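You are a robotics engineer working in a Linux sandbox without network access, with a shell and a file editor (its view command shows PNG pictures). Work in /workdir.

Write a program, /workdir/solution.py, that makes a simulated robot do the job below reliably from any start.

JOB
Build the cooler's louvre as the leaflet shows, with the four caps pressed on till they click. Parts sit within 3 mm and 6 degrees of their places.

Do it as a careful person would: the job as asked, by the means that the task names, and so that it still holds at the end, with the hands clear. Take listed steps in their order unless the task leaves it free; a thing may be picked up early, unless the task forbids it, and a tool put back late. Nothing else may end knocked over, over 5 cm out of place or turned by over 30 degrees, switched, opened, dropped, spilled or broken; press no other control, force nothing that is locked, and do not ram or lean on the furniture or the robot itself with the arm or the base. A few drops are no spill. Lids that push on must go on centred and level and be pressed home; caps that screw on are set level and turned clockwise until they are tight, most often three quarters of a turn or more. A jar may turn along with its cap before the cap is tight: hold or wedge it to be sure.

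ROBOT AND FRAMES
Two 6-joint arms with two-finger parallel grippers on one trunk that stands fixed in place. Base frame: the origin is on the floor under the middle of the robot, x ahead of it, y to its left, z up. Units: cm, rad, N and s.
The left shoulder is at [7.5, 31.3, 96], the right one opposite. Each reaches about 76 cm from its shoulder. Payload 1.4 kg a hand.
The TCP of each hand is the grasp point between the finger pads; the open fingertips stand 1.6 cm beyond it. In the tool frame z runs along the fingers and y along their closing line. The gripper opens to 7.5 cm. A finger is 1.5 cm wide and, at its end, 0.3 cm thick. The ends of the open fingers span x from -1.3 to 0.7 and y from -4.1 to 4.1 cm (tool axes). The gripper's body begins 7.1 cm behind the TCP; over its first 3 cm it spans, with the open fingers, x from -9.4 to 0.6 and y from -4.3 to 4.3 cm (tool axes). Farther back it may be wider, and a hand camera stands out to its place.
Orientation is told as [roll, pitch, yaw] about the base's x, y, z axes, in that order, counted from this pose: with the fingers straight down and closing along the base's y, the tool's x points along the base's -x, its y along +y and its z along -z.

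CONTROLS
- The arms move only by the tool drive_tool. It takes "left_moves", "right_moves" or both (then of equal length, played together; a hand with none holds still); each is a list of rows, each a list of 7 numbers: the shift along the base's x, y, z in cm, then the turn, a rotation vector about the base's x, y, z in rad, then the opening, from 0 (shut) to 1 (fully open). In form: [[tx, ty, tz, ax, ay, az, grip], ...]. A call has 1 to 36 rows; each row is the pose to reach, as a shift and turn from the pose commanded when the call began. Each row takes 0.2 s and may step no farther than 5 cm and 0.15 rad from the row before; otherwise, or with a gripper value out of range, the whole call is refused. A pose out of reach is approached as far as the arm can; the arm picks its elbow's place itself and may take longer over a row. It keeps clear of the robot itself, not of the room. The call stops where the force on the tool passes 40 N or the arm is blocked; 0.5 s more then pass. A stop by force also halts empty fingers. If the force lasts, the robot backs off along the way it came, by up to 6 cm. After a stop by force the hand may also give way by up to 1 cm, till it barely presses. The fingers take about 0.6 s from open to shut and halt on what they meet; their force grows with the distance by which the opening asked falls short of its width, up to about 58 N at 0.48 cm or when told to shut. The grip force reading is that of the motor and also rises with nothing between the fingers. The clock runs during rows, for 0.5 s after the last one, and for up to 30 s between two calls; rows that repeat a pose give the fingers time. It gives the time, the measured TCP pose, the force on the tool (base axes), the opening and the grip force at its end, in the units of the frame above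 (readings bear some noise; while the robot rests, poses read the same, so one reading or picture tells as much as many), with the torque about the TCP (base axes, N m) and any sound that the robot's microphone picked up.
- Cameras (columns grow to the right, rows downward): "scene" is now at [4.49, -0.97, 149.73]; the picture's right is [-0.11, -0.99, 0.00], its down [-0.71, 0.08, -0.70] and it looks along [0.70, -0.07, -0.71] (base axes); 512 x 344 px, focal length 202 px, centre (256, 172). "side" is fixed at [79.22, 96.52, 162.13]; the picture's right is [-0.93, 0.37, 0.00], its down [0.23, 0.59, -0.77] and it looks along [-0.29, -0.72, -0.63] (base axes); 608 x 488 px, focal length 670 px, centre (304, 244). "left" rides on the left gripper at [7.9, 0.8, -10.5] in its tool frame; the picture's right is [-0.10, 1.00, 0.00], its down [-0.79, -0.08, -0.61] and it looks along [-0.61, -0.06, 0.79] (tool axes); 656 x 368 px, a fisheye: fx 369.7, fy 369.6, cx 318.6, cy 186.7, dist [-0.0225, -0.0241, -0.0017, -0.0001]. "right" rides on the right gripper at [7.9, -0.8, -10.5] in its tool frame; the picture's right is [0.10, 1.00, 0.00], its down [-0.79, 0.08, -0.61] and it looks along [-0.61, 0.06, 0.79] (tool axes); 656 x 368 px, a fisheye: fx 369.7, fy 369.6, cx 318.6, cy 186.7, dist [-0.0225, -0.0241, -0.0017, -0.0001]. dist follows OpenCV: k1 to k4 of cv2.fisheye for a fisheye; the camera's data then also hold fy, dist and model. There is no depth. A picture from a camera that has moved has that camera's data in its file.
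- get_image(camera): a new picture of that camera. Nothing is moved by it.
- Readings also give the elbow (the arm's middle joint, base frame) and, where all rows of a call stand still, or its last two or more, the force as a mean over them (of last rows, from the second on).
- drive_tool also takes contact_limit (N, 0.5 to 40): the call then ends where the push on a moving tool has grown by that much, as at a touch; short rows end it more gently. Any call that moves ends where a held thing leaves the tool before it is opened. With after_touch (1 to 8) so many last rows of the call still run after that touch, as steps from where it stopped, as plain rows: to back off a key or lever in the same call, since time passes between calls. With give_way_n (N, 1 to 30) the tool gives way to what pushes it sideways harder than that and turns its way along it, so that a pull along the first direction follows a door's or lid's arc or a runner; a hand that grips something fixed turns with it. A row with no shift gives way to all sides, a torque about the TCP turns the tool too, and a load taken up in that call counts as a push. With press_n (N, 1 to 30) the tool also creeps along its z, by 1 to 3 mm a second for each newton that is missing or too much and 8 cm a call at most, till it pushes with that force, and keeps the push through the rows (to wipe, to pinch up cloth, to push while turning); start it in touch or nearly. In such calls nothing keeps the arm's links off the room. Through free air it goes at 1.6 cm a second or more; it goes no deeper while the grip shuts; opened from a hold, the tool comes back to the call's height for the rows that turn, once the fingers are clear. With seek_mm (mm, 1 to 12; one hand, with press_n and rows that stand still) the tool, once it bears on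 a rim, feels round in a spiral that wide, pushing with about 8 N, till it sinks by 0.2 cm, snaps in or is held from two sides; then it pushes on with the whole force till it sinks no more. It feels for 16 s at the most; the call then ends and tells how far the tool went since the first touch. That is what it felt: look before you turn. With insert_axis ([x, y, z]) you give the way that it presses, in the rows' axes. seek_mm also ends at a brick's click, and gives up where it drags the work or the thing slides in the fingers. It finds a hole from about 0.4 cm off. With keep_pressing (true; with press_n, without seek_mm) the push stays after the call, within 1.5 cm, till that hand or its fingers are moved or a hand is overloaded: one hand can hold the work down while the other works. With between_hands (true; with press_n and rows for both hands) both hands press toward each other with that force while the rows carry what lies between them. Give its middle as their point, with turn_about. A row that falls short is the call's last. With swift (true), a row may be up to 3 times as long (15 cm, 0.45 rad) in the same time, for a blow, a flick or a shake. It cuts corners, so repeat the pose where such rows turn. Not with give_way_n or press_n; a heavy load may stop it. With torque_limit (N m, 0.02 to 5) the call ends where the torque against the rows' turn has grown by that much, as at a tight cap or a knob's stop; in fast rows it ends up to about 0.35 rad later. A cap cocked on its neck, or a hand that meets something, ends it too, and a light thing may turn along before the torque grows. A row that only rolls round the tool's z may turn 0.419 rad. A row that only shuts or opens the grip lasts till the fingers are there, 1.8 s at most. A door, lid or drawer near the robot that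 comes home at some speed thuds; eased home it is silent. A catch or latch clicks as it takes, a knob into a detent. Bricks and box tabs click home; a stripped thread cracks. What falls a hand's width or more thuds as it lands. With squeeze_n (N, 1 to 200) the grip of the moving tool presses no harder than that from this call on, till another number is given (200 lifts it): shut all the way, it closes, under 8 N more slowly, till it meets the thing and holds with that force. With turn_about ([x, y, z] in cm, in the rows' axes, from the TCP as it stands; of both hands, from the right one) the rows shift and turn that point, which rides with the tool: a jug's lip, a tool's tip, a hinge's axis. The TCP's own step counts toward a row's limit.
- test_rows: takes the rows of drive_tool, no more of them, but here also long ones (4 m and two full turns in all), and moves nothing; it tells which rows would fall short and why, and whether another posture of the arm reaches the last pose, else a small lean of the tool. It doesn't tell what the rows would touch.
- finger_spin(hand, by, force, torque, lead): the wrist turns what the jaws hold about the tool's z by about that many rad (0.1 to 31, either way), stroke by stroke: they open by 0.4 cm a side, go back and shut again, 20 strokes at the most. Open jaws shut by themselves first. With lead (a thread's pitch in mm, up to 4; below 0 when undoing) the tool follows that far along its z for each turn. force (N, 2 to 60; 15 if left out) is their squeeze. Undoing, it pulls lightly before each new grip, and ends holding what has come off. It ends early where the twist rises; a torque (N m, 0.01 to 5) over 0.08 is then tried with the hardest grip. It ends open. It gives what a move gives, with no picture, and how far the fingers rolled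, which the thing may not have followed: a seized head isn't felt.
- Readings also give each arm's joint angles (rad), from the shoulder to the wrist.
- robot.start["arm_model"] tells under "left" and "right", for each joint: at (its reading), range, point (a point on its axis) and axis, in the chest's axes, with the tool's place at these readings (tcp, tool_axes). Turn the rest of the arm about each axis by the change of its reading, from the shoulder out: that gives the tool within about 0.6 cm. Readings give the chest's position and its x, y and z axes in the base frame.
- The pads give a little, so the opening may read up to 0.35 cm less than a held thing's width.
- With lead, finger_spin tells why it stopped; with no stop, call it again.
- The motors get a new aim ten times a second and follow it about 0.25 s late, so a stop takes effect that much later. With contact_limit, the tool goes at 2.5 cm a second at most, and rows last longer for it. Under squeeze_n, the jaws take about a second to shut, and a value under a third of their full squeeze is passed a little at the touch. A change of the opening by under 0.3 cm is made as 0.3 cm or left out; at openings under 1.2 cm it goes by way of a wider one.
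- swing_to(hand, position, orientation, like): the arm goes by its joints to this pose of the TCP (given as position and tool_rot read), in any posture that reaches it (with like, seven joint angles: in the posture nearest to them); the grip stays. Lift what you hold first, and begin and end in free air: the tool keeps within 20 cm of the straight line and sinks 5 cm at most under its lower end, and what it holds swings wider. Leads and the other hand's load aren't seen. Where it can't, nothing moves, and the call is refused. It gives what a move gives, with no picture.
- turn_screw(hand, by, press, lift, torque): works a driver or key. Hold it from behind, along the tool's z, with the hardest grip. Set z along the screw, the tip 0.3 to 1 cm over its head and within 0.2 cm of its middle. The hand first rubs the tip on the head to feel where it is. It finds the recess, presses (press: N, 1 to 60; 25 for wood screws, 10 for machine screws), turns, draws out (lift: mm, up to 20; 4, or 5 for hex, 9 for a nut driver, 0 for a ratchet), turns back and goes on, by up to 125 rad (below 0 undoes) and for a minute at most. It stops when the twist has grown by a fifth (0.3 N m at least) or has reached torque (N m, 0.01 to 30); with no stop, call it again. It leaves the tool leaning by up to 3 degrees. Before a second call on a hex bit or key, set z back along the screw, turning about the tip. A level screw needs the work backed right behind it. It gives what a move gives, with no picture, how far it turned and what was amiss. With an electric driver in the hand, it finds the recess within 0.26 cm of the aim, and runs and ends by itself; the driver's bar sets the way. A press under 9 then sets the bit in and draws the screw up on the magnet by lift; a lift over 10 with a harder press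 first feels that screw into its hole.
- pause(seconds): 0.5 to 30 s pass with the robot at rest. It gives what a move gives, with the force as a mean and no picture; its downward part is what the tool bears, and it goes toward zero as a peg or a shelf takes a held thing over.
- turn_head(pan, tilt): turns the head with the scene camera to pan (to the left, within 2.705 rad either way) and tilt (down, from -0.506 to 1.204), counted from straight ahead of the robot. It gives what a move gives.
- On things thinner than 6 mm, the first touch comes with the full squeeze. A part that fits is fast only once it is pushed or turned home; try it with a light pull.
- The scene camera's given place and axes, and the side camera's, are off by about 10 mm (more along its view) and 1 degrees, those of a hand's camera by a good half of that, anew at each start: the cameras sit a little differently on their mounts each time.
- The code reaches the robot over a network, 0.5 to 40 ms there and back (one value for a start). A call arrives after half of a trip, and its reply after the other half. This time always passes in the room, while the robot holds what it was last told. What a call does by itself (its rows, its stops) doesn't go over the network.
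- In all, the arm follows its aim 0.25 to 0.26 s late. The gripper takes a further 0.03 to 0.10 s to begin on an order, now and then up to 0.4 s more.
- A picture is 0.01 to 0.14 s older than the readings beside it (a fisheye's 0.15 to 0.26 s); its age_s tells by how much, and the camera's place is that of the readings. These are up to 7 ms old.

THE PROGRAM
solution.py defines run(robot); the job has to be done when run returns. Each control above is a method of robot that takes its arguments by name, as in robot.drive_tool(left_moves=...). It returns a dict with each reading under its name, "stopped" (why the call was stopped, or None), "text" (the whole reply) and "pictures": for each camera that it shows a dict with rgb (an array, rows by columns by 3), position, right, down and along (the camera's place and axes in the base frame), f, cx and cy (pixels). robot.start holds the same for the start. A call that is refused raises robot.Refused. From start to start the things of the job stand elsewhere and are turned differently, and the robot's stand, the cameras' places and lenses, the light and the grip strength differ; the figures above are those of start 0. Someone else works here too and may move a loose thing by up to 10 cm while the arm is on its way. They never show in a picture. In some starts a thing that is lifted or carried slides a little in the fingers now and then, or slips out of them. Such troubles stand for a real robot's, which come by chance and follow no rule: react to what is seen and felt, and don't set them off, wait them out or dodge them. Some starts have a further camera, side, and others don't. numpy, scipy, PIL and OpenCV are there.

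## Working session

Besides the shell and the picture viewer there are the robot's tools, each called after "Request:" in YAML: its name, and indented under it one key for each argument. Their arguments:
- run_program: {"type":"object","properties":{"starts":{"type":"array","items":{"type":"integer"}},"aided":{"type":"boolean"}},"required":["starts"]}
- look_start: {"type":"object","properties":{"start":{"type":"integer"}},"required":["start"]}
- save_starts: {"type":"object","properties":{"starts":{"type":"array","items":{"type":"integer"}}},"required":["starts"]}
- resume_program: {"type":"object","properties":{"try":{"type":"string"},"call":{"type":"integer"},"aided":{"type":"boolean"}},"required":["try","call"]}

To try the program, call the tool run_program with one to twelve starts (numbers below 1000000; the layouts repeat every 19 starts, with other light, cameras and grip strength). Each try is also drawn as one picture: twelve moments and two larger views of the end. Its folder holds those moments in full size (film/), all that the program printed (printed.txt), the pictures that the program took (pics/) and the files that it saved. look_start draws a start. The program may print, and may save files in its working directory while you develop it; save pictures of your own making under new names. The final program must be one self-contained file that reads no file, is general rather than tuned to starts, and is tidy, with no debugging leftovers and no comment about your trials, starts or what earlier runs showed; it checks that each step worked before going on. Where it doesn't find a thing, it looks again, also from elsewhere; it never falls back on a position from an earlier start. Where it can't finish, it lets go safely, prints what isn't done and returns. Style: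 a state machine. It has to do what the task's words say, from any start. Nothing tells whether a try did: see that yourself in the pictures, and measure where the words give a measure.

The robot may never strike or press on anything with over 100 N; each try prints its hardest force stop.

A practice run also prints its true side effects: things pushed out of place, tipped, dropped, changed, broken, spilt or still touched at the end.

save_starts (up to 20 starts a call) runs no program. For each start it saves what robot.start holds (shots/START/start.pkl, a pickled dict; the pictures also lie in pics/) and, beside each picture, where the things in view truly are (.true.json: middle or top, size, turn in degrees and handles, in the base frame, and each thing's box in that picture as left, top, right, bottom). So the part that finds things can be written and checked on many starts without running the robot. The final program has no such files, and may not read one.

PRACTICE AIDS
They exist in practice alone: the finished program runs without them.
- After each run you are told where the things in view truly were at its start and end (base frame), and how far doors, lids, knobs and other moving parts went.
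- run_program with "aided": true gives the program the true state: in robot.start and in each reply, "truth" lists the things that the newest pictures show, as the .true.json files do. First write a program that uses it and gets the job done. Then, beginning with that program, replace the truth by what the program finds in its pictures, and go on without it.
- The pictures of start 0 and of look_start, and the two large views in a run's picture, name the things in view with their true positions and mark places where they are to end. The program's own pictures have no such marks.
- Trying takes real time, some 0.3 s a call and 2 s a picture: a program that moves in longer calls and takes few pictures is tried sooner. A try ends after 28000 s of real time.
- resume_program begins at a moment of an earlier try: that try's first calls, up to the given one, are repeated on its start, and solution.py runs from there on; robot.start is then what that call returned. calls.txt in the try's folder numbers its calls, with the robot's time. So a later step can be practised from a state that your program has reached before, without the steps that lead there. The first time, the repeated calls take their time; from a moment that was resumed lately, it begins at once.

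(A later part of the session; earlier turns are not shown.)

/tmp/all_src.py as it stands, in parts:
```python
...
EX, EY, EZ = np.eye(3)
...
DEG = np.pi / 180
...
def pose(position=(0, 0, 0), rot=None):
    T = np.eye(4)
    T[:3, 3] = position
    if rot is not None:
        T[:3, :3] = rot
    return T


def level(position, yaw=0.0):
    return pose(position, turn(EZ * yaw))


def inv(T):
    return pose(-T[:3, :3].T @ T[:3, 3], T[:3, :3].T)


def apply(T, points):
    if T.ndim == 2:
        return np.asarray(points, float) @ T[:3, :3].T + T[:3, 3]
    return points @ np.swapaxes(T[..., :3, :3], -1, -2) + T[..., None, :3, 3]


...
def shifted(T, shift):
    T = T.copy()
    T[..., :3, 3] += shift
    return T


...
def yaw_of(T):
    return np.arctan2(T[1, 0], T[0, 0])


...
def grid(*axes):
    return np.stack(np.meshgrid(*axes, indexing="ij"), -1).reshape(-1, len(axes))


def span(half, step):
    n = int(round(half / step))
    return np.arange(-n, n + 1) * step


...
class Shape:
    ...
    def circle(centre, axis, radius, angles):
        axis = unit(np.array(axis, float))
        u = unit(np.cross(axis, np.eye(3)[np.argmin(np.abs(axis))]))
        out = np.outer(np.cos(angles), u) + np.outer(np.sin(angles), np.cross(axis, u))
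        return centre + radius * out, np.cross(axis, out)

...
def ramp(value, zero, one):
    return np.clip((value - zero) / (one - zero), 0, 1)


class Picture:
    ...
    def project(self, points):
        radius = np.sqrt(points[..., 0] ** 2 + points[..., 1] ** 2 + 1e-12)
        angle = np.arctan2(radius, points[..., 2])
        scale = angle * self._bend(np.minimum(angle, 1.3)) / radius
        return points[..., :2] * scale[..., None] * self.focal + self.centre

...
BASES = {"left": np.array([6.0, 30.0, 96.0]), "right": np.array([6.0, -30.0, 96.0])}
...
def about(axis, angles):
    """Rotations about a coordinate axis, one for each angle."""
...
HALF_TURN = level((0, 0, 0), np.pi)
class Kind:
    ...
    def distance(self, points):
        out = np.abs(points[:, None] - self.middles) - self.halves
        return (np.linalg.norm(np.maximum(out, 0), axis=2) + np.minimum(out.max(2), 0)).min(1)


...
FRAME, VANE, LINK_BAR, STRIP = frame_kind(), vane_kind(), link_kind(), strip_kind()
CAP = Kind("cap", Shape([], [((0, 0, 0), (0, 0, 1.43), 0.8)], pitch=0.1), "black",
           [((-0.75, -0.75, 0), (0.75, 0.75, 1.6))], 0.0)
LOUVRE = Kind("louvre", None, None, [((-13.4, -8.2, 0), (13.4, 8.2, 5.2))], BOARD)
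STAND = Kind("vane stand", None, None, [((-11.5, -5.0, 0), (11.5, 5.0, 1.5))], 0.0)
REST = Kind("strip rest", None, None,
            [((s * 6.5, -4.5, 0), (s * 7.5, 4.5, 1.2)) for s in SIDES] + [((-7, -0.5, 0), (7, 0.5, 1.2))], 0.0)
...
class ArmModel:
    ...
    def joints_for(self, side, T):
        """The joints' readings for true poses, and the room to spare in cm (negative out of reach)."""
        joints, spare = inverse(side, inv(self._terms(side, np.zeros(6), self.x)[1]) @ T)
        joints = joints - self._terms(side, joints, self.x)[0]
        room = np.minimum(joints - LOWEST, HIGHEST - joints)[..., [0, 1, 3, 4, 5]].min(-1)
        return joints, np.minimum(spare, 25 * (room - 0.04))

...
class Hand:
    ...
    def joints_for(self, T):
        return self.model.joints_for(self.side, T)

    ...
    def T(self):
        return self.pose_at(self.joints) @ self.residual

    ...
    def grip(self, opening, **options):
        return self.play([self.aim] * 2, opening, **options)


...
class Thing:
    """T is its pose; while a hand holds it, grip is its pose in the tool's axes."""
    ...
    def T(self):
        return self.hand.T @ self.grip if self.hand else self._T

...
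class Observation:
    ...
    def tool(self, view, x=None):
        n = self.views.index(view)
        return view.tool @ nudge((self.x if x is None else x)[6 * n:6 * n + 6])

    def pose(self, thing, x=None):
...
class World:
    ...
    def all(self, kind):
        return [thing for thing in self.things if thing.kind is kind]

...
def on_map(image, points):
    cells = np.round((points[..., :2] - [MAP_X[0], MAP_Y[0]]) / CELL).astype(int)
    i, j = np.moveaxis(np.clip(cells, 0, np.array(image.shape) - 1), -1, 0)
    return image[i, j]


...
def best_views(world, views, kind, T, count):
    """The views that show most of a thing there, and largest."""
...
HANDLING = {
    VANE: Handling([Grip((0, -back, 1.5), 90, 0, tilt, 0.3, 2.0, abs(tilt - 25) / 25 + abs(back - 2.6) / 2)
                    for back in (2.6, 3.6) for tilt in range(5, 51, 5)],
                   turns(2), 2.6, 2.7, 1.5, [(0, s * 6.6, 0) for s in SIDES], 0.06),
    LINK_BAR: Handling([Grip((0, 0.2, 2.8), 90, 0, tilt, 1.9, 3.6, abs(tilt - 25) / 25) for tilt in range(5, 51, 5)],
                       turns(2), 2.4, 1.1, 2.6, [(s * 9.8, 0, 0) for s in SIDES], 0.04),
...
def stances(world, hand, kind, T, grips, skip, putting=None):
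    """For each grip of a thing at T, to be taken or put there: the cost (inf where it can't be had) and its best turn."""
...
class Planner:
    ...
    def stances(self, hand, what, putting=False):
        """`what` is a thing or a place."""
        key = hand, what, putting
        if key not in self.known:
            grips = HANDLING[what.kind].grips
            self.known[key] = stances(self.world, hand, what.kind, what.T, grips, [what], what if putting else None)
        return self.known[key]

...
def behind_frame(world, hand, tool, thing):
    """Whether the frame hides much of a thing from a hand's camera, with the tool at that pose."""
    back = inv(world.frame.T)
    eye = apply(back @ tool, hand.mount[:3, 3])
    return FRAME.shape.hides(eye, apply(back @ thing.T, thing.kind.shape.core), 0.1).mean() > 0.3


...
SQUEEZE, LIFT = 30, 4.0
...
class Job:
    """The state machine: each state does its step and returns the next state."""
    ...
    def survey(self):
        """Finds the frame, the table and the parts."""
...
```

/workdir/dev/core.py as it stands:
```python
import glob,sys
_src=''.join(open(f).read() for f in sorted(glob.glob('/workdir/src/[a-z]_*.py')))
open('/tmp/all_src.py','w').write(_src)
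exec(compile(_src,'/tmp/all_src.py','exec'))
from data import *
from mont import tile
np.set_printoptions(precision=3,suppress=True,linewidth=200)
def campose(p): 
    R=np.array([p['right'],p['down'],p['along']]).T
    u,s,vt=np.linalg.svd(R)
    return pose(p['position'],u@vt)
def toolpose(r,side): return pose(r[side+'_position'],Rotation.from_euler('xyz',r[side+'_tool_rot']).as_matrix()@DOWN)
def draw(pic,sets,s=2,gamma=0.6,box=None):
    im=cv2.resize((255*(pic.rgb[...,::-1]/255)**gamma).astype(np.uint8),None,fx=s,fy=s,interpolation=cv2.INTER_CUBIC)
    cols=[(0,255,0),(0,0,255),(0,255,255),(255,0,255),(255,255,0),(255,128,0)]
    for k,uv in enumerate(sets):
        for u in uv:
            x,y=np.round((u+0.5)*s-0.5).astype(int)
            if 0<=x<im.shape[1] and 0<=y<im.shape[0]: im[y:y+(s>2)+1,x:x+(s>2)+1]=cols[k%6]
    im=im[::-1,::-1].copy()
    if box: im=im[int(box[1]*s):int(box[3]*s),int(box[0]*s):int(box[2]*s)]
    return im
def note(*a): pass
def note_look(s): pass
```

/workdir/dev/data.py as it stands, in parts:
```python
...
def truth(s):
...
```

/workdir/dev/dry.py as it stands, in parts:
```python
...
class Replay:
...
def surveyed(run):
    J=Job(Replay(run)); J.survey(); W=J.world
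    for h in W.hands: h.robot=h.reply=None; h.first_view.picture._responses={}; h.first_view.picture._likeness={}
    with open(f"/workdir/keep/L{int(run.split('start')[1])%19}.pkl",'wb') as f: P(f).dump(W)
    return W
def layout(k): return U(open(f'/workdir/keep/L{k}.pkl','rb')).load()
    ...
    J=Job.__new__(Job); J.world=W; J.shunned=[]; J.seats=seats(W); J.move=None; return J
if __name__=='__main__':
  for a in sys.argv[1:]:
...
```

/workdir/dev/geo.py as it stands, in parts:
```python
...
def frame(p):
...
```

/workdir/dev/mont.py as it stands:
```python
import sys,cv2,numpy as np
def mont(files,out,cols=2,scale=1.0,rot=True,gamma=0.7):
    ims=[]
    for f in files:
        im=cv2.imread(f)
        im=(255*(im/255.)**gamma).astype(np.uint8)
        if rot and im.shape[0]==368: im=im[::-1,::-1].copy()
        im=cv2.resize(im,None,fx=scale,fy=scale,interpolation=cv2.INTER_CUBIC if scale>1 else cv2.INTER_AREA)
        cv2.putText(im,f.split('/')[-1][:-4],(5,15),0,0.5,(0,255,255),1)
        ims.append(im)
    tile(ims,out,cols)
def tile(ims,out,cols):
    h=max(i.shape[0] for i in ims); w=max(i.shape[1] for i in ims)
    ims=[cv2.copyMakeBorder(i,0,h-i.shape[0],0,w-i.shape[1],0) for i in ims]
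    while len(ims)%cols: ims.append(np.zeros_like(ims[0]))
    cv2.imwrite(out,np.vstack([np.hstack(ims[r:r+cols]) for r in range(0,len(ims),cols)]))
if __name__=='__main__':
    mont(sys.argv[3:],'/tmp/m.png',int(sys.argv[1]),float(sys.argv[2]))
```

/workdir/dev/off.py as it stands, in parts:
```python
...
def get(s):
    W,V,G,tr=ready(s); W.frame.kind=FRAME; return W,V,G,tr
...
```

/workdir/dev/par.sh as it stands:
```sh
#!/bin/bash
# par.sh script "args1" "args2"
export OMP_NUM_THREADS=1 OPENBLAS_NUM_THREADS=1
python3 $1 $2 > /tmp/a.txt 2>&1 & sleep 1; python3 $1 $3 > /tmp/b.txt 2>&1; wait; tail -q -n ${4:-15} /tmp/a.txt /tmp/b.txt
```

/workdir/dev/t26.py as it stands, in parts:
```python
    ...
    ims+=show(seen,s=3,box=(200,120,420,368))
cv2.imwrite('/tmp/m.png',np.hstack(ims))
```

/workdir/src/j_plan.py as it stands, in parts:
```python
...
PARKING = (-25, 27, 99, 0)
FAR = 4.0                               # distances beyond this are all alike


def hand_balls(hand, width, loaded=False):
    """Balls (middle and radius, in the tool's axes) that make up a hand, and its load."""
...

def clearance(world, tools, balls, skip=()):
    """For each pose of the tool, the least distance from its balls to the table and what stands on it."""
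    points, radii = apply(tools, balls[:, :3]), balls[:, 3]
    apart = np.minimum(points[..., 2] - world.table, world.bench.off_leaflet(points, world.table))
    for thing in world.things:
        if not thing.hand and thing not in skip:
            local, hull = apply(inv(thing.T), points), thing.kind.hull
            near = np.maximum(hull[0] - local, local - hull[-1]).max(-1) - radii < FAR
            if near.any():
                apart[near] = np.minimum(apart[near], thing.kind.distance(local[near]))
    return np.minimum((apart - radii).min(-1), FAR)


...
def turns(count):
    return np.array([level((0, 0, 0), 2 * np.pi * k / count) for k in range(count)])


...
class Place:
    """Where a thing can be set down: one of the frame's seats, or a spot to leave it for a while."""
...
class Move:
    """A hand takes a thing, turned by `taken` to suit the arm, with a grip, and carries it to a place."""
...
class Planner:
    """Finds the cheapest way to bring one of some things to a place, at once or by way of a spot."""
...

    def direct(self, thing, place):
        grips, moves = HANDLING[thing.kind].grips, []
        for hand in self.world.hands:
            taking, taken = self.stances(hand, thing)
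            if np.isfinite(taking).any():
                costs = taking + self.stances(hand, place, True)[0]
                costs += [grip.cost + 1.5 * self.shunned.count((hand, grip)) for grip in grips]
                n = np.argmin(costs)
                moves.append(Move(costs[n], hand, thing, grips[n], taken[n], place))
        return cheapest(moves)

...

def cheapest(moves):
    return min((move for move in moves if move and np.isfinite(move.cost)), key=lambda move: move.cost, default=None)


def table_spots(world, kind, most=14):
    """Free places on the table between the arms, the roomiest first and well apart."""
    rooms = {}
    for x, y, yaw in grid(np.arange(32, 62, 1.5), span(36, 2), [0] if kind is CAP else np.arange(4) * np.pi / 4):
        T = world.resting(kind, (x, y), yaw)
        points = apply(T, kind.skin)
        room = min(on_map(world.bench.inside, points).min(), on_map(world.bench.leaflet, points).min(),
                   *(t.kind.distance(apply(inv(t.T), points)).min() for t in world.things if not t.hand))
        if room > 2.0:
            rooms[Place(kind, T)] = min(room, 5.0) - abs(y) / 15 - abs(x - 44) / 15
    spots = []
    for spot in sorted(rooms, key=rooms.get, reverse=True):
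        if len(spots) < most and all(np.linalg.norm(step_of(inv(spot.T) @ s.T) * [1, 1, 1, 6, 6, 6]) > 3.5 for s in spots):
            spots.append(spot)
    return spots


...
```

```bash
cd /workdir/dev && cat > t27.py <<'E'
from dry import *
for a in sys.argv[1:]:
    W=surveyed(a) if 'start' in a else layout(a)
    later=copy.copy(W); later.things=W.things+[Thing(LOUVRE,W.frame.T)]
    grips=[g for g in HANDLING[CAP].grips if not g.lean]; gc=[g.cost for g in grips]
    out=[]
    for c in W.all(CAP):
        r=[]
        t0=time.time()
        for w in (W,later):
            best=(np.inf,'')
            for h in W.hands:
                cs,tk=stances(w,h,CAP,c.T,grips,[c]); cs=cs+gc; n=np.argmin(cs)
                if cs[n]<best[0]: best=(cs[n],f"{h.side[0]}{n}"+('B' if behind_frame(W,h,shifted(c.T@tk[n]@grips[n].T,1.8*EZ),c) else ''))
            r.append(best)
        if r[1][0]>1.5: out.append(f"({c.T[0,3]:.0f},{c.T[1,3]:.0f}) {r[0][0]:.1f}{r[0][1]} {r[1][0]:.1f}{r[1][1]} |")
    print(a,int(a.split('start')[-1])%19,len(W.all(CAP)),*out,round(time.time()-t0,2),flush=True)
E
./par.sh t27.py "020_start76 020_start78 020_start81 020_start89 1 4 6" "020_start94 020_start79 020_start85 020_start88 019_start83 10 11 17"
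```

```text
020_start76 0 4 (75,-31) 1.9r9 1.9r9 | (67,-18) inf inf | (69,-4) inf inf | 0.21
020_start78 2 4 (76,-24) 1.7r12 1.7r12 | (72,-20) 1.9r8 1.9r8 | (54,-23) 1.9r3B 1.9r3B | 0.61
020_start81 5 4 (74,-25) 2.6r12 2.6r12 | 0.4
020_start89 13 4 (71,4) 6.9l12B inf | 0.2
1 1 4 (76,-10) inf inf | (66,3) inf inf | 0.34
4 4 4 (52,-15) 1.5r7 1.5r7 | (65,-3) 2.4l10B inf | 0.22
6 6 4 (79,-33) inf inf | (78,-22) 7.4r12 7.4r12 | 0.09
020_start94 18 4 (69,-6) 4.2r11B inf | 0.12
020_start79 3 4 0.38
020_start85 9 4 1.06
020_start88 12 4 (68,-13) 1.4r7B 3.1r6B | 0.17
019_start83 7 4 (74,-44) inf inf | (65,-14) inf inf | 0.18
10 10 4 (72,-4) inf inf | 0.29
11 11 4 (71,-6) inf inf | 0.02
17 17 4 (72,-14) 2.2r11 2.9r12 | (73,-4) 3.6r12B inf | (76,-14) 4.6r12 4.6r12 | 0.02
```

```bash
cd /workdir/dev && cat > maps.py <<'E'
from dry import *
def topmap(W,s=5,x0=35,x1=90,y0=-55,y1=25,label=''):
    X,Y=np.meshgrid(np.arange(x1,x0,-1/s),np.arange(y1,y0,-1/s),indexing='ij'); P=np.stack([X,Y,0*X+W.table],-1)
    im=np.zeros(X.shape+(3,),np.uint8); im[on_map(W.bench.inside,P)>0]=(90,120,150); im[on_map(W.bench.leaflet,P)<0]=(230,230,230)
    px=lambda p:(int((y1-p[1])*s),int((x1-p[0])*s))
    col={FRAME:(60,60,60),VANE:(200,240,240),LINK_BAR:(0,120,255),STRIP:(255,80,0),CAP:(0,0,0),STAND:(0,100,100),REST:(0,160,160)}
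    for t in W.things:
        if t.kind is CAP: cv2.circle(im,px(t.T[:3,3]),int(.8*s),(0,0,0),-1); continue
        for m,h in zip(t.kind.middles,t.kind.halves):
            c=apply(t.T,m+h*np.array([[1,1,0],[1,-1,0],[-1,-1,0],[-1,1,0]])); cv2.polylines(im,[np.array([px(p) for p in c])],True,col[t.kind],1)
    for b in BASES.values(): cv2.circle(im,px(b),int(70*s),(0,200,0),1)
    cv2.putText(im,label,(5,20),0,.7,(0,0,255),2)
    return im,px
if __name__=='__main__':
    tile([topmap(layout(k),label=k)[0] for k in sys.argv[1:]],'/tmp/m.png',4)
E
python3 maps.py 0 1 4 6 7 10 11 13 17 18 12 5
```

```text
(no output)
```

View /tmp/m.png

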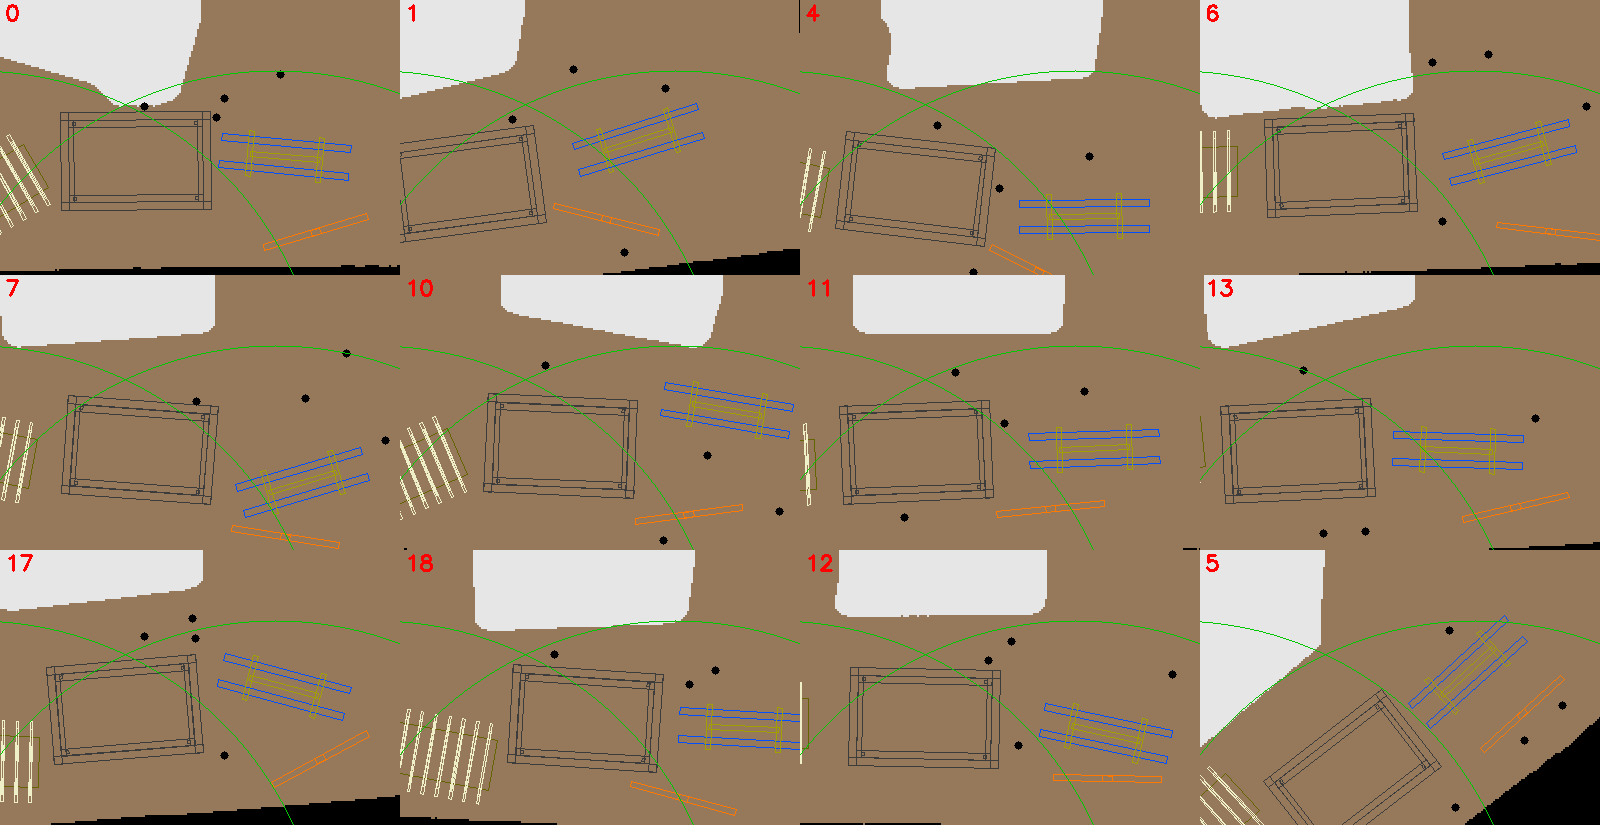

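```bash
cd /workdir/dev && cat > t28.py <<'E'
from dry import *
for k in range(19):
    tr=truth(k); F=tr['louvre frame'][0]; G=level([*F['centre'][:2],0],F['yaw']*DEG)
    if G[0,1]<0: G=G@HALF_TURN
    lf=tr.get('louvre leaflet',[None])[0]
    print(k,np.round(F['centre'][:2]),[(tuple(np.round(c['centre'][:2]).astype(int).tolist()),tuple(np.round(apply(inv(G),np.array(c['centre']))[:2],1).tolist())) for c in tr['press cap']], lf and np.round(apply(inv(G),np.array(lf['centre']))[:2],1), lf and round(lf['yaw']-F['yaw']))
print(lf)
E
python3 t28.py
cat > t29.py <<'E'
from dry import *
import core
ims=[]
for run in sys.argv[1:]:
    kept=[]
    ts=core.take_stock
    def ts2(w,v): kept[:]=v; return ts(w,v)
    core.take_stock=ts2
    J=Job(Replay(run)); J.survey(); W=J.world; core.take_stock=ts
    for c in W.all(CAP):
        print(run,c.T[:2,3],c.note)
    c=W.all(CAP)[-1] if '83' in run else min(W.all(CAP),key=lambda c:abs(c.T[1,3]+4))
    for v in best_views(W,kept,CAP,c.T,3):
        u=v.picture.project(apply(inv(v.camera)@c.T,np.array([0,0,.7]))); im=(255*(v.picture.rgb[...,::-1]/255)**.7).astype(np.uint8).copy()
        cv2.circle(im,tuple(np.round(u).astype(int).tolist()),22,(0,0,255),1); ims.append(im[::-1,::-1].copy())
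tile(ims,'/tmp/m.png',3)
E
python3 t29.py 020_start76 019_start83
```

```text
0 [56. -2.] [((72, -32), (29.0, 16.6)), ((45, -14), (12.0, -11.3)), ((68, -20), (17.9, 12.0)), ((64, -19), (16.4, 8.4))] None None
1 [52. 12.] [((37, -20), (29.6, -17.8)), ((74, -11), (24.4, 19.7)), ((69, -29), (42.2, 13.3)), ((65, 2), (10.9, 11.4))] [-9.9 28.4] 7
2 [57. -6.] [((74, -24), (16.5, 19.0)), ((52, -22), (16.4, -3.0)), ((49, -31), (25.9, -5.0)), ((70, -19), (12.4, 14.2))] None None
3 [ 55. -16.] [((46, -36), (21.0, -6.9)), ((40, -13), (-1.4, -15.0)), ((36, -44), (29.2, -15.5)), ((64, -39), (21.6, 11.6))] None None
4 [54.  4.] [((67, 0), (2.8, 13.3)), ((55, -13), (16.7, 1.9)), ((38, -9), (13.5, -15.3)), ((63, -30), (33.8, 10.7))] None None
5 [46. -6.] [((60, -48), (41.2, -15.1)), ((53, -40), (31.1, -15.9)), ((40, -27), (12.3, -17.8)), ((75, -25), (32.7, 10.6))] None None
6 [56. -4.] [((78, -33), (30.3, 20.6)), ((45, -24), (19.8, -12.1)), ((68, -53), (49.6, 9.6)), ((77, -22), (19.3, 19.7))] None None
7 [58. -3.] [((69, -36), (32.3, 12.5)), ((61, -52), (48.8, 5.5)), ((78, -43), (39.8, 22.3))] None None
8 [53.  6.] [((68, -27), (34.7, 11.7)), ((41, -14), (18.9, -14.2)), ((72, -20), (27.6, 16.9)), ((66, -12), (19.8, 11.0))] None None
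9 [53.  6.] [((42, 7), (-0.5, -11.4)), ((66, -38), (43.8, 14.1)), ((66, -24), (29.3, 13.1)), ((40, -38), (44.1, -11.7))] None None
10 [58. -7.] [((74, -4), (-3.8, 16.0)), ((39, -28), (21.4, -18.0)), ((56, -36), (29.2, -0.8)), ((45, -51), (44.1, -11.4))] None None
11 [56.  2.] [((43, 3), (-3.1, -13.1)), ((62, -16), (18.0, 4.5)), ((70, -31), (34.1, 10.2)), ((72, -5), (8.5, 15.5))] None None
12 [54. -2.] [((68, -20), (17.1, 15.4)), ((48, -20), (18.9, -5.1)), ((60, -52), (49.4, 9.5)), ((65, -15), (12.4, 11.9))] None None
13 [55.  5.] [((39, 0), (4.3, -16.8)), ((39, -8), (12.5, -16.7)), ((61, -43), (47.6, 4.0)), ((71, 4), (1.9, 15.9))] None None
14 [53.  3.] [((62, -19), (21.3, 9.8)), ((40, -11), (14.4, -13.0)), ((45, -34), (37.0, -7.2)), ((71, -43), (45.5, 19.1))] None None
15 [56. -2.] [((69, -19), (16.4, 13.8)), ((41, -4), (3.1, -15.2)), ((62, -22), (19.8, 6.6)), ((67, -35), (32.5, 12.9))] None None
16 [56. -5.] [((70, -36), (30.6, 15.8)), ((69, -31), (25.5, 14.5)), ((46, -22), (18.2, -9.0)), ((73, -20), (14.3, 18.0))] None None
17 [57. -1.] [((72, -5), (5.3, 14.3)), ((75, -15), (15.2, 17.1)), ((71, -15), (15.2, 13.1)), ((48, -20), (18.9, -10.9))] None None
18 [ 57. -12.] [((70, -5), (-7.2, 12.5)), ((49, -63), (51.7, -5.3)), ((67, -38), (25.5, 11.3)), ((64, -33), (20.5, 8.1))] None None
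None
020_start76 [ 75.113 -31.001] (np.float64(0.92), 3, np.float64(0.81), np.float64(0.0))
020_start76 [ 70.241 -19.866] (np.float64(0.91), 3, np.float64(0.89), np.float64(0.0))
020_start76 [ 66.51  -18.384] (np.float64(0.87), 3, np.float64(0.96), np.float64(0.0))
020_start76 [68.626 -3.836] (np.float64(0.82), 3, np.float64(0.48), np.float64(0.0))
019_start83 [ 65.224 -36.014] (np.float64(0.96), 3, np.float64(0.91), np.float64(0.0))
019_start83 [ 74.343 -44.366] (np.float64(0.96), 3, np.float64(0.9), np.float64(0.0))
019_start83 [ 56.823 -52.079] (np.float64(0.89), 3, np.float64(0.74), np.float64(0.0))
019_start83 [ 64.771 -14.334] (np.float64(0.79), 2, np.float64(1.0), np.float64(0.0))
```

View /tmp/m.png

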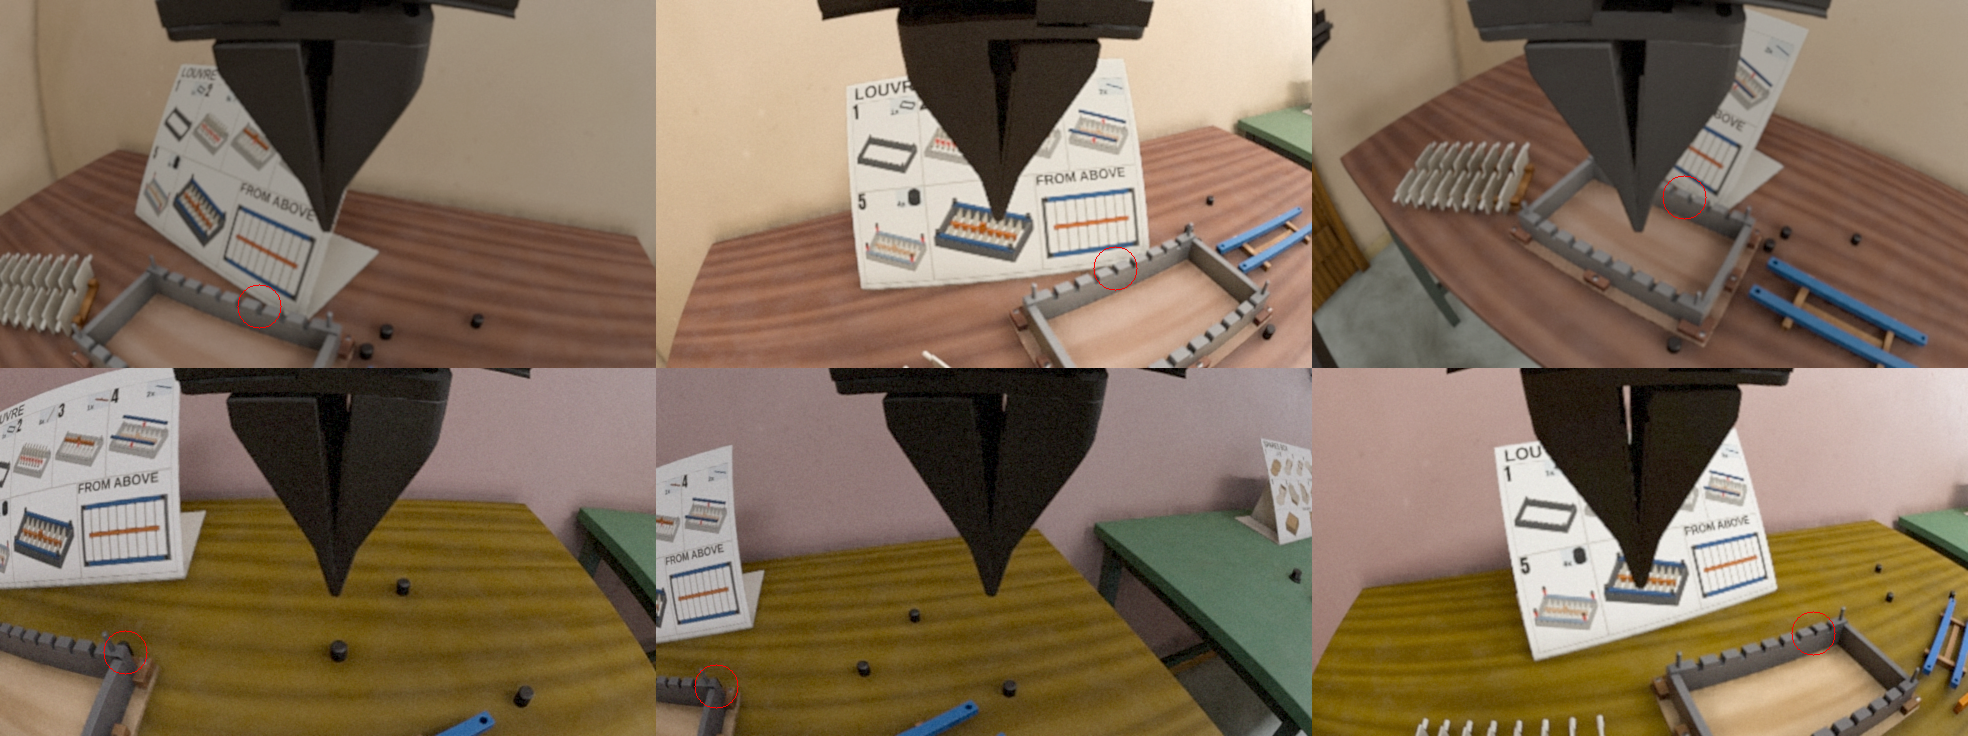

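```bash
cd /workdir && cat src/a_geom.py | sed -n 1,91p; sed -n 95,150p src/d_fit.py
```

```text
import copy

import cv2
import numpy as np
from scipy import ndimage
from scipy.spatial import ConvexHull, cKDTree
from scipy.spatial.distance import cdist
from scipy.spatial.transform import Rotation

# ---------------------------------------------------------------- rigid poses

EX, EY, EZ = np.eye(3)
DOWN = np.diag([-1.0, 1.0, -1.0])      # the tool's axes at roll = pitch = yaw = 0
DEG = np.pi / 180


def unit(v):
    return v / np.maximum(np.linalg.norm(v, axis=-1, keepdims=True), 1e-12)


def turn(vector):
    return cv2.Rodrigues(np.array(vector, float))[0]


def turn_of(rot):
    return Rotation.from_matrix(rot).as_rotvec()


def pose(position=(0, 0, 0), rot=None):
    T = np.eye(4)
    T[:3, 3] = position
    if rot is not None:
        T[:3, :3] = rot
    return T


def level(position, yaw=0.0):
    return pose(position, turn(EZ * yaw))


def inv(T):
    return pose(-T[:3, :3].T @ T[:3, 3], T[:3, :3].T)


def apply(T, points):
    if T.ndim == 2:
        return np.asarray(points, float) @ T[:3, :3].T + T[:3, 3]
    return points @ np.swapaxes(T[..., :3, :3], -1, -2) + T[..., None, :3, 3]


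def nudge(step):
    """The pose for six numbers: a shift and a rotation vector."""
    return pose(step[:3], turn(step[3:]))


def step_of(T):
    return np.r_[T[:3, 3], turn_of(T[:3, :3])]


def shifted(T, shift):
    T = T.copy()
    T[..., :3, 3] += shift
    return T


def change(start, end):
    """The shift and turn from one pose to another, in the base's axes."""
    return np.r_[end[:3, 3] - start[:3, 3], turn_of(end[:3, :3] @ start[:3, :3].T)]


def changed(T, step):
    return pose(T[:3, 3] + step[:3], turn(step[3:]) @ T[:3, :3])


def yaw_of(T):
    return np.arctan2(T[1, 0], T[0, 0])


def wrap(angle, period=2 * np.pi):
    return (angle + period / 2) % period - period / 2


def grid(*axes):
    return np.stack(np.meshgrid(*axes, indexing="ij"), -1).reshape(-1, len(axes))


def span(half, step):
    n = int(round(half / step))
    return np.arange(-n, n + 1) * step


        count += len(points)
    return total / max(count, 1)


def home_in(scene, start, sigma, tries=4000):
    """The numbers, within a few sigma of start, at which the scene lies best on its pictures."""
    random = np.random.default_rng(0)
    x = start
    for scale, blur, count in ((1.2, 3.0, tries), (0.4, 1.5, tries // 3), (0.15, 0.8, tries // 5)):
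        offsets = random.standard_normal((count, len(x))) * sigma * scale
        offsets[0] = 0
        strain = (((x + offsets - start) / np.maximum(sigma, 1e-6)) ** 2).sum(1)
        x = x + offsets[np.argmax(search(scene, x, offsets, blur) - 0.002 * strain)]
    return x


class Fit:
    """Adjusts the numbers x of scene(x) till its shapes lie on the edges of their pictures.

    Beforehand x is zero, give or take sigma. Afterwards `match` tells for each sight the share
    of its edge points that lie on an edge, and `count` how many there are."""

    def __init__(self, scene, sigma, start=None, reaches=(4, 3, 2, 2, 1.5)):
        sigma = np.asarray(sigma, float)
        x = np.zeros(len(sigma)) if start is None else np.array(start, float)
        outlines = None
        for stage, reach in enumerate(reaches):
            sights = scene(x)
            if stage % 2 == 0:
                outlines = {n: s.outline(sights) for n, s in enumerate(sights) if s.used}
            moved = [scene(x + 1e-4 * e) for e in np.eye(len(x))]
            self.match, self.count = np.zeros(len(sights)), np.zeros(len(sights), int)
            rows, misses, weights = [np.zeros((0, len(x)))], [[]], [[]]
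            for n, (points, normals) in outlines.items():
                if len(points) < 4:
                    continue
                pixels = sights[n].pixels(points)
                miss, weight = sights[n].picture.find_edges(pixels, normals, max(reach, 2.0))
                rates = [((m[n].pixels(points) - pixels) * normals).sum(1) / 1e-4 for m in moved]
                self.match[n], self.count[n] = np.mean(weight * (np.abs(miss) < 1.0)), len(points)
                rows.append(np.array(rates).T)
                misses.append(miss)
                alike = np.abs(normals @ normals.T) > 0.92
                weights.append(weight * sights[n].weight ** 2 / (1 + alike.sum(1) / 20))
            rows, misses, weights = np.vstack(rows), np.hstack(misses), np.hstack(weights)
            step = np.zeros(len(x))
            for _ in range(5):
                trust = weights / (1 + ((misses - rows @ step) / (0.35 * reach)) ** 2) ** 2 / 0.4 ** 2
                self.information = rows.T @ (trust[:, None] * rows) + np.diag(sigma ** -2.0)
                step = np.linalg.solve(self.information, rows.T @ (trust * misses) - x / sigma ** 2)
            x = x + step
        self.x, self.sights = x, scene(x)
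        self.covariance = np.linalg.inv(self.information)
        self.quality = self.match @ self.count / max(self.count.sum(), 1)
```

```bash
cd /workdir/dev && cat > ../src/j_sweep.py <<'E'
# ---------------------------------------------------------------- sweeping a cap to where it can be taken

RUN_IN, SKIM = 1.8, 0.35                # how far behind the cap a stroke begins, and how high over the table it goes


def plough(heading, slope, roll):
    """The pose of a sloping strip whose low end touches a cap at the origin to push it along x, and the width that pushes."""
    rot = about(2, heading * DEG) @ about(1, slope * DEG) @ about(0, roll * DEG)
    edges = grid(np.arange(13, 8, -0.1), [-0.7, 0.7], [0, 1]) @ rot.T
    floor = edges[:, 2].min() - SKIM
    low = edges[edges[:, 2] < floor + 1.5]
    return pose((-0.8 - low[:, 0].max(), -low[:, 1].mean(), -floor), rot), np.ptp(low[:, 1])


PLOUGHS, PLOUGH_WIDTHS = map(np.array, zip(*(
    (T @ end, width) for angles in (*grid([90, -90], [20, 30, 45, 60, 75], range(0, 360, 90)), *grid([0], [20, 35, 50, 70], [0, 180]))
    for T, width in [plough(*angles)] for end in turns(2))))
STRIP_BALLS = grid(span(13, 0.5), [-0.7, 0.7], [0, 1], [0])


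def taking_cost(world, cap, T):
    """How hard it is for the better hand to take a cap that stands at T."""
    grips = [grip for grip in HANDLING[CAP].grips if not grip.lean][3::2]
    return min((stances(world, hand, CAP, T, grips, [cap])[0] + [grip.cost for grip in grips]).min() for hand in world.hands)


def lanes(world, cap):
    """Straight free ways along which a cap gets to a better place: cost, start (with x along the way) and length."""
    found, wanted = [], min(elbow_room(world, CAP, cap.T, [cap]) - 0.15, 1.0)
    for heading in yaw_of(world.frame.T) + np.arange(24) * 15 * DEG:
        start, ways = level(cap.T[:3, 3], heading), []
        for length in np.arange(1.5, 20, 1.5):
            T = shifted(cap.T, length * start[:3, 0])
            if elbow_room(world, CAP, T, [cap]) < wanted or ways and min(ways)[0] < 1 + length / 5:
                break
            ways += [(taking_cost(world, cap, T) + length / 5, length)] * int(length > 2)
        found += [(cost, start, length) for cost, length in sorted(ways)[:2] if cost - length / 5 < EASY + 1]
    return sorted(found, key=lambda lane: lane[0])


class Stroke:
    """A strip, in the pose `plough` on a lane, pushes a cap along it by `length`; `hold` numbers the grip."""

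    def __init__(self, cost, cap, lane, length, plough, hold):
        self.cost, self.cap, self.lane, self.length, self.plough, self.hold = cost, cap, lane, length, plough, hold


def best_stroke(world, hand, strip, cap, lanes, holds, costs):
    """The best stroke along one of the lanes, with the tool at one of the poses `holds` in the strip's axes."""
    best, able, balls = None, np.nonzero(np.isfinite(costs))[0], hand_balls(hand, 1.7)
    for cost, lane, length in lanes * bool(len(able)):
        steps = np.linspace(-RUN_IN, length, int(length / 1.5) + 3)
        strips = np.array([lane @ pose(step * EX) for step in steps])[:, None] @ PLOUGHS
        free = clearance(world, strips, STRIP_BALLS, [strip, cap], FAR).min(0)
        tools = strips[:, :, None] @ holds[able]
        joints, room = hand.joints_for(np.array([shifted(tools[k], rise * EZ) for k in (0, -1) for rise in (0, LIFT)]))
        total = (3 * ramp(room, 4.0, 1.0) ** 2 + 0.3 * (joints[..., 4:] ** 2).sum(-1)).max(0) + cost + costs[able]
        total += np.linalg.norm(tools[0, ..., :3, 3] - cap.T[:3, 3], axis=-1) / 12
        total += (3 / PLOUGH_WIDTHS + 3 * ramp(free, 1.5, 0.3) ** 2)[:, None]
        total[(room.min(0) < 1.0) | (free < 0.3)[:, None]] = np.inf
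        for n, k in np.transpose(np.unravel_index(np.argsort(total, axis=None)[:25], total.shape)):
            if total[n, k] >= (best.cost if best else np.inf):
                break
            apart = clearance(world, tools[:, n, k], balls, [strip]).min()
            if apart > 0.8:
                best = cheapest([best, Stroke(total[n, k] + 3 * ramp(apart, 2.5, 0.8) ** 2, cap, lane, length, PLOUGHS[n], able[k])])
    return best


E
python3 - <<'E'
from sub import *
sub('src/j_plan.py','''def clearance(world, tools, balls, skip=()):
    """For each pose of the tool, the least distance from its balls to the table and what stands on it."""''','''def clearance(world, tools, balls, skip=(), sunk=0.0):
    """For each pose of the tool, the least distance from its balls to the table (as if sunk) and what stands on it."""''')
sub('src/j_plan.py','np.minimum(points[..., 2] - world.table, world','np.minimum(points[..., 2] - world.table + sunk, world')
sub('src/j_plan.py','''def table_spots(''','''def elbow_room(world, kind, T, skip=()):
    """How far a thing at T would stand from the table's edge and from all else."""
    points = apply(T, kind.skin)
    if kind is CAP:
        points = T[:3, 3] + 0.8 * (turns(16)[:, :3, 0] + EZ / 2)
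    return min(on_map(world.bench.inside, points).min(), on_map(world.bench.leaflet, points).min(),
               *(t.kind.distance(apply(inv(t.T), points)).min() for t in world.things if not t.hand and t not in skip))


def table_spots(''')
cut('src/j_plan.py','''        points = apply(T, kind.skin)
        room =''','        if room > 2.0','''        room = elbow_room(world, kind, T)
''')
sub('src/j_plan.py','''FAR = 4.0                               # distances beyond this are all alike
''','''FAR = 4.0                               # distances beyond this are all alike
EASY, HARD = 2.5, 4.5                   # costs of a grip
''')
sub('src/j_plan.py','''

def cheapest(''','''
    def sweeping(self, cap):
        """A move that takes a loose strip, to sweep a cap with, and puts it back."""
        grips, ways, moves = HANDLING[STRIP].grips, lanes(self.world, cap), []
        for strip in self.world.all(STRIP):
            for hand in self.world.hands * (not strip.seated):
                taking, taken = self.stances(hand, strip)
                stroke = best_stroke(self.world, hand, strip, cap, ways, np.array([grip.T for grip in grips]), taking + self.costs(hand, STRIP))
                if stroke:
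                    moves.append(Move(stroke.cost, hand, strip, grips[stroke.hold], taken[stroke.hold], Place(STRIP, strip.T)))
                    moves[-1].stroke = stroke  #D
        return cheapest(moves)


def cheapest(''')
sub('src/j_plan.py','''                costs = taking + self.stances(hand, place, True)[0]
                costs += [grip.cost + 1.5 * self.shunned.count((hand, grip)) for grip in grips]
''','''                costs = taking + self.stances(hand, place, True)[0] + self.costs(hand, thing.kind)
''')
sub('src/j_plan.py','''    def direct(self''','''    def costs(self, hand, kind):
        return np.array([grip.cost + 1.5 * self.shunned.count((hand, grip)) for grip in HANDLING[kind].grips])

    def direct(self''')
E
cat > t30.py <<'E'
from maps import *
ims=[]
for a in sys.argv[2:]:
    W=layout(a)
    if a=='7':
        c=W.all(CAP)[-1]; p=apply(inv(W.frame.T),c.T[:3,3]); print(p); p[1]=11.3*np.sign(p[1]); c.T[:3,3]=apply(W.frame.T,p)
    im,px=topmap(W,label=a)
    for c in W.all(CAP):
        if a=='0' and abs(c.T[1,3]+4)<2: continue
        k=taking_cost(W,c,c.T)
        if k<3.5: continue
        t0=time.time(); m=Planner(W,[]).sweeping(c)
        if not m: print(a,c.T[:2,3],k,'NONE',len(lanes(W,c))); continue
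        s=m.stroke; S=s.lane@s.plough; tool=S@m.grip.T
        print(a,c.T[:2,3].round(),round(k,1),m.hand.side,f'cost {m.cost:.1f} head {yaw_of(s.lane)/DEG:.0f} len {s.length} end {taking_cost(W,c,shifted(c.T,s.length*s.lane[:3,0])):.1f} slope {np.degrees(np.arcsin(abs(S[2,0]))):.0f} side {abs(s.plough[0,0])<.1} lean {m.grip.lean} lever {np.linalg.norm(tool[:3,3]-c.T[:3,3]):.0f}',m.hand.joints_for(tool)[0].round(1),round(time.time()-t0),flush=True)
        cv2.arrowedLine(im,px(c.T[:3,3]),px(apply(s.lane,s.length*EX)),(0,0,255),2)
        cv2.line(im,px(apply(S,13*EX)),px(apply(S,-13*EX)),(255,255,0),3); cv2.line(im,px(tool[:3,3]),px(apply(tool,-16*EZ)),(255,0,255),3)
    ims.append(im)
tile(ims,f'/tmp/m{sys.argv[1]}.png',5)
E
./par.sh t30.py "a 0 1 6 7" "b 10 11 13 17 18"; python3 -c "
import cv2,numpy as np
a,b=[cv2.imread(f'/tmp/m{k}.png') for k in 'ab']; w=max(a.shape[1],b.shape[1])
cv2.imwrite('/tmp/m.png',np.vstack([np.pad(i,((0,0),(0,w-i.shape[1]),(0,0))) for i in (a,b)]))"
```

```text
0 [ 67. -18.] inf right cost 12.2 head -164 len 3.0 end 1.9 slope 75 side True lean 35 lever 13 [ 0.4  0.9  1.2 -0.1 -1.  -0.5] 7
1 [ 76. -10.] inf right cost 6.3 head -157 len 4.5 end 1.4 slope 45 side True lean 0 lever 13 [ 0.5  1.2  1.  -0.5 -0.2  0.8] 9
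1 [66.  3.] inf right cost 7.7 head -82 len 6.0 end 1.4 slope 75 side True lean 0 lever 14 [ 0.6  1.   0.9 -0.2 -0.5 -0.1] 12
6 [ 79. -33.] inf right cost 7.4 head -163 len 7.5 end 1.4 slope 45 side True lean 0 lever 13 [ 0.1  1.2  1.1 -0.6  0.1  0.8] 9
6 [ 78. -22.] inf right cost 7.1 head 167 len 4.5 end 1.5 slope 60 side True lean 0 lever 14 [ 0.   1.1  1.1 -0.5 -0.1 -0.5] 7
[10.646 10.594 -0.6  ]
7 [ 74. -44.] inf right cost 6.7 head 146 len 7.5 end 1.6 slope 60 side True lean 0 lever 13 [-0.2  1.2  1.  -0.6 -0.3 -0.5] 11
7 [ 65. -14.] inf right cost 8.0 head -94 len 7.5 end 1.3 slope 75 side True lean 0 lever 14 [ 0.4  0.9  1.2 -0.3 -0.4 -0.1] 11
10 [72. -4.] inf right cost 10.1 head -107 len 6.0 end 2.4 slope 75 side True lean -35 lever 14 [ 0.3  1.1  1.  -0.4  0.3  0.2] 5
11 [71. -6.] inf right cost 8.1 head -103 len 9.0 end 1.6 slope 60 side True lean 0 lever 13 [ 0.2  1.3  0.8 -0.6  1.2  0.5] 6
13 [71.  4.] inf right cost 8.0 head 108 len 4.5 end 1.8 slope 75 side True lean 0 lever 14 [ 0.5  1.   1.1 -0.3 -0.2 -0. ] 8
17 [73. -4.] 7.8 right cost 9.5 head -100 len 4.5 end 3.4 slope 60 side True lean 0 lever 14 [0.2 1.  1.  0.  0.9 0.9] 3
17 [ 76. -14.] inf right cost 7.6 head -115 len 4.5 end 1.7 slope 60 side True lean 0 lever 14 [ 0.1  1.   1.1 -0.1  0.7  0.8] 4
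18 [69. -6.] 4.2 right cost 7.6 head -79 len 6.0 end 1.6 slope 75 side True lean 0 lever 14 [ 0.4  1.   0.9 -0.2 -0.2 -0.1] 5
```

View /tmp/m.png

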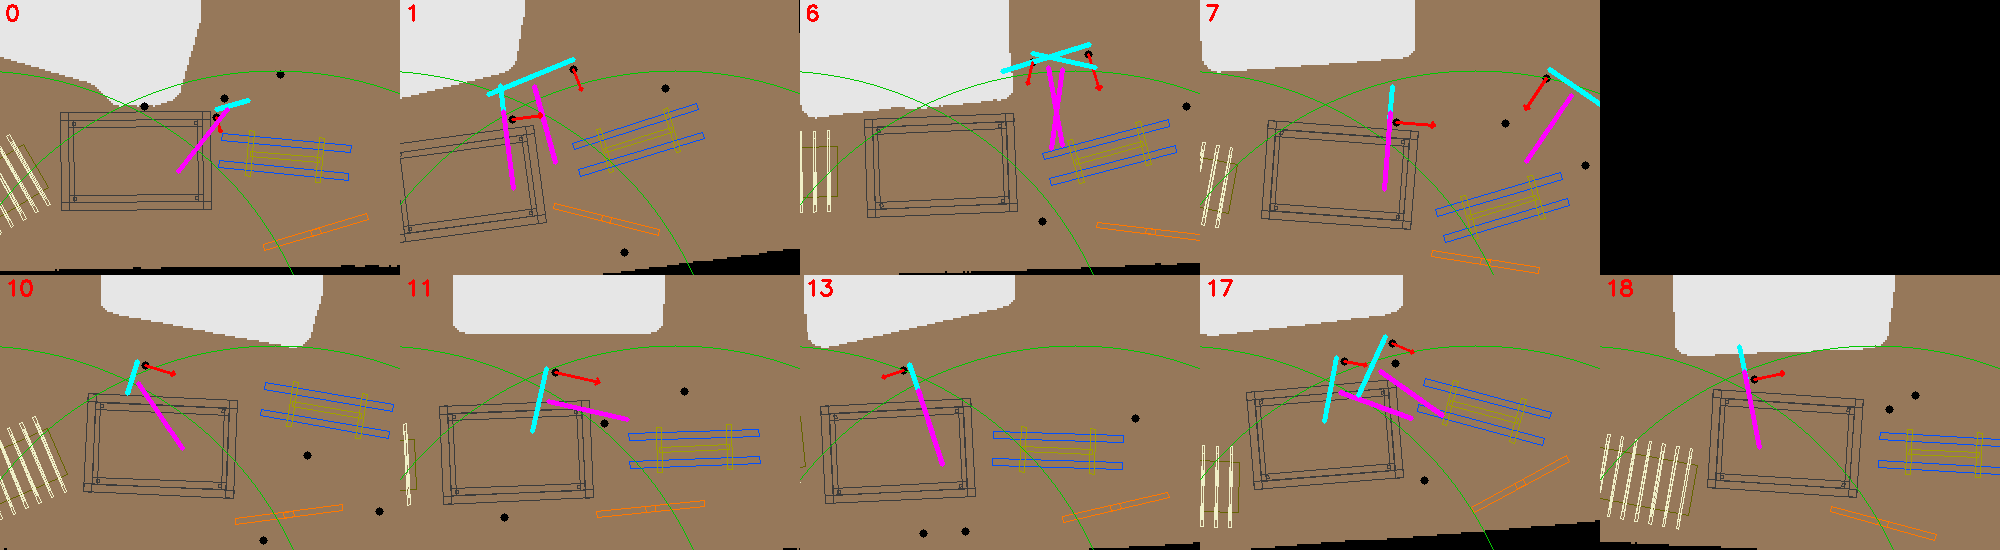

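```bash
cd /workdir && grep "^\[\(8[2-5]\|10[5-8]\|12[8-9]\|13[0-6]\)\].*look" runs/019_start77/notes.txt | cut -c1-200; python3 -c "
import cv2,numpy as np
ims=[cv2.resize(cv2.imread(f'runs/019_start77/look{n:04d}.jpg'),None,fx=.6,fy=.6,interpolation=cv2.INTER_AREA) for n in (85,108)]
cv2.imwrite('/tmp/m.png',np.hstack(ims))"
```

```text
[85]   look l:F0.73/434 L0.00/0 t0.27/96 r:F0.78/435 L0.00/0 t0.53/94 c1.00 x [ 0.25 -0.04 -0.04  0.1  -0.09 -0.1  -0.07 -0.04 -0.06]
[108]   look l:F0.77/413 L0.00/0 t0.35/99 r:F0.78/452 L0.00/0 t0.54/93 c1.00 x [ 0.19 -0.05 -0.04 -0.02 -0.18  0.07 -0.25 -0.17 -0.02]
[131]   look l:F0.87/347 L0.00/0 t0.43/100 r:F0.82/700 L0.00/0 t0.49/91 c1.00 x [ 0.21  0.11  0.02  0.16 -0.2   0.02 -0.3  -0.06  0.02]
[133]   look l:F0.77/148 L0.00/0 x [ 0.11  0.04 -0.1 ]
[136]   look l:F0.66/117 L0.00/0 x [-0.35 -0.12 -0.13]
```

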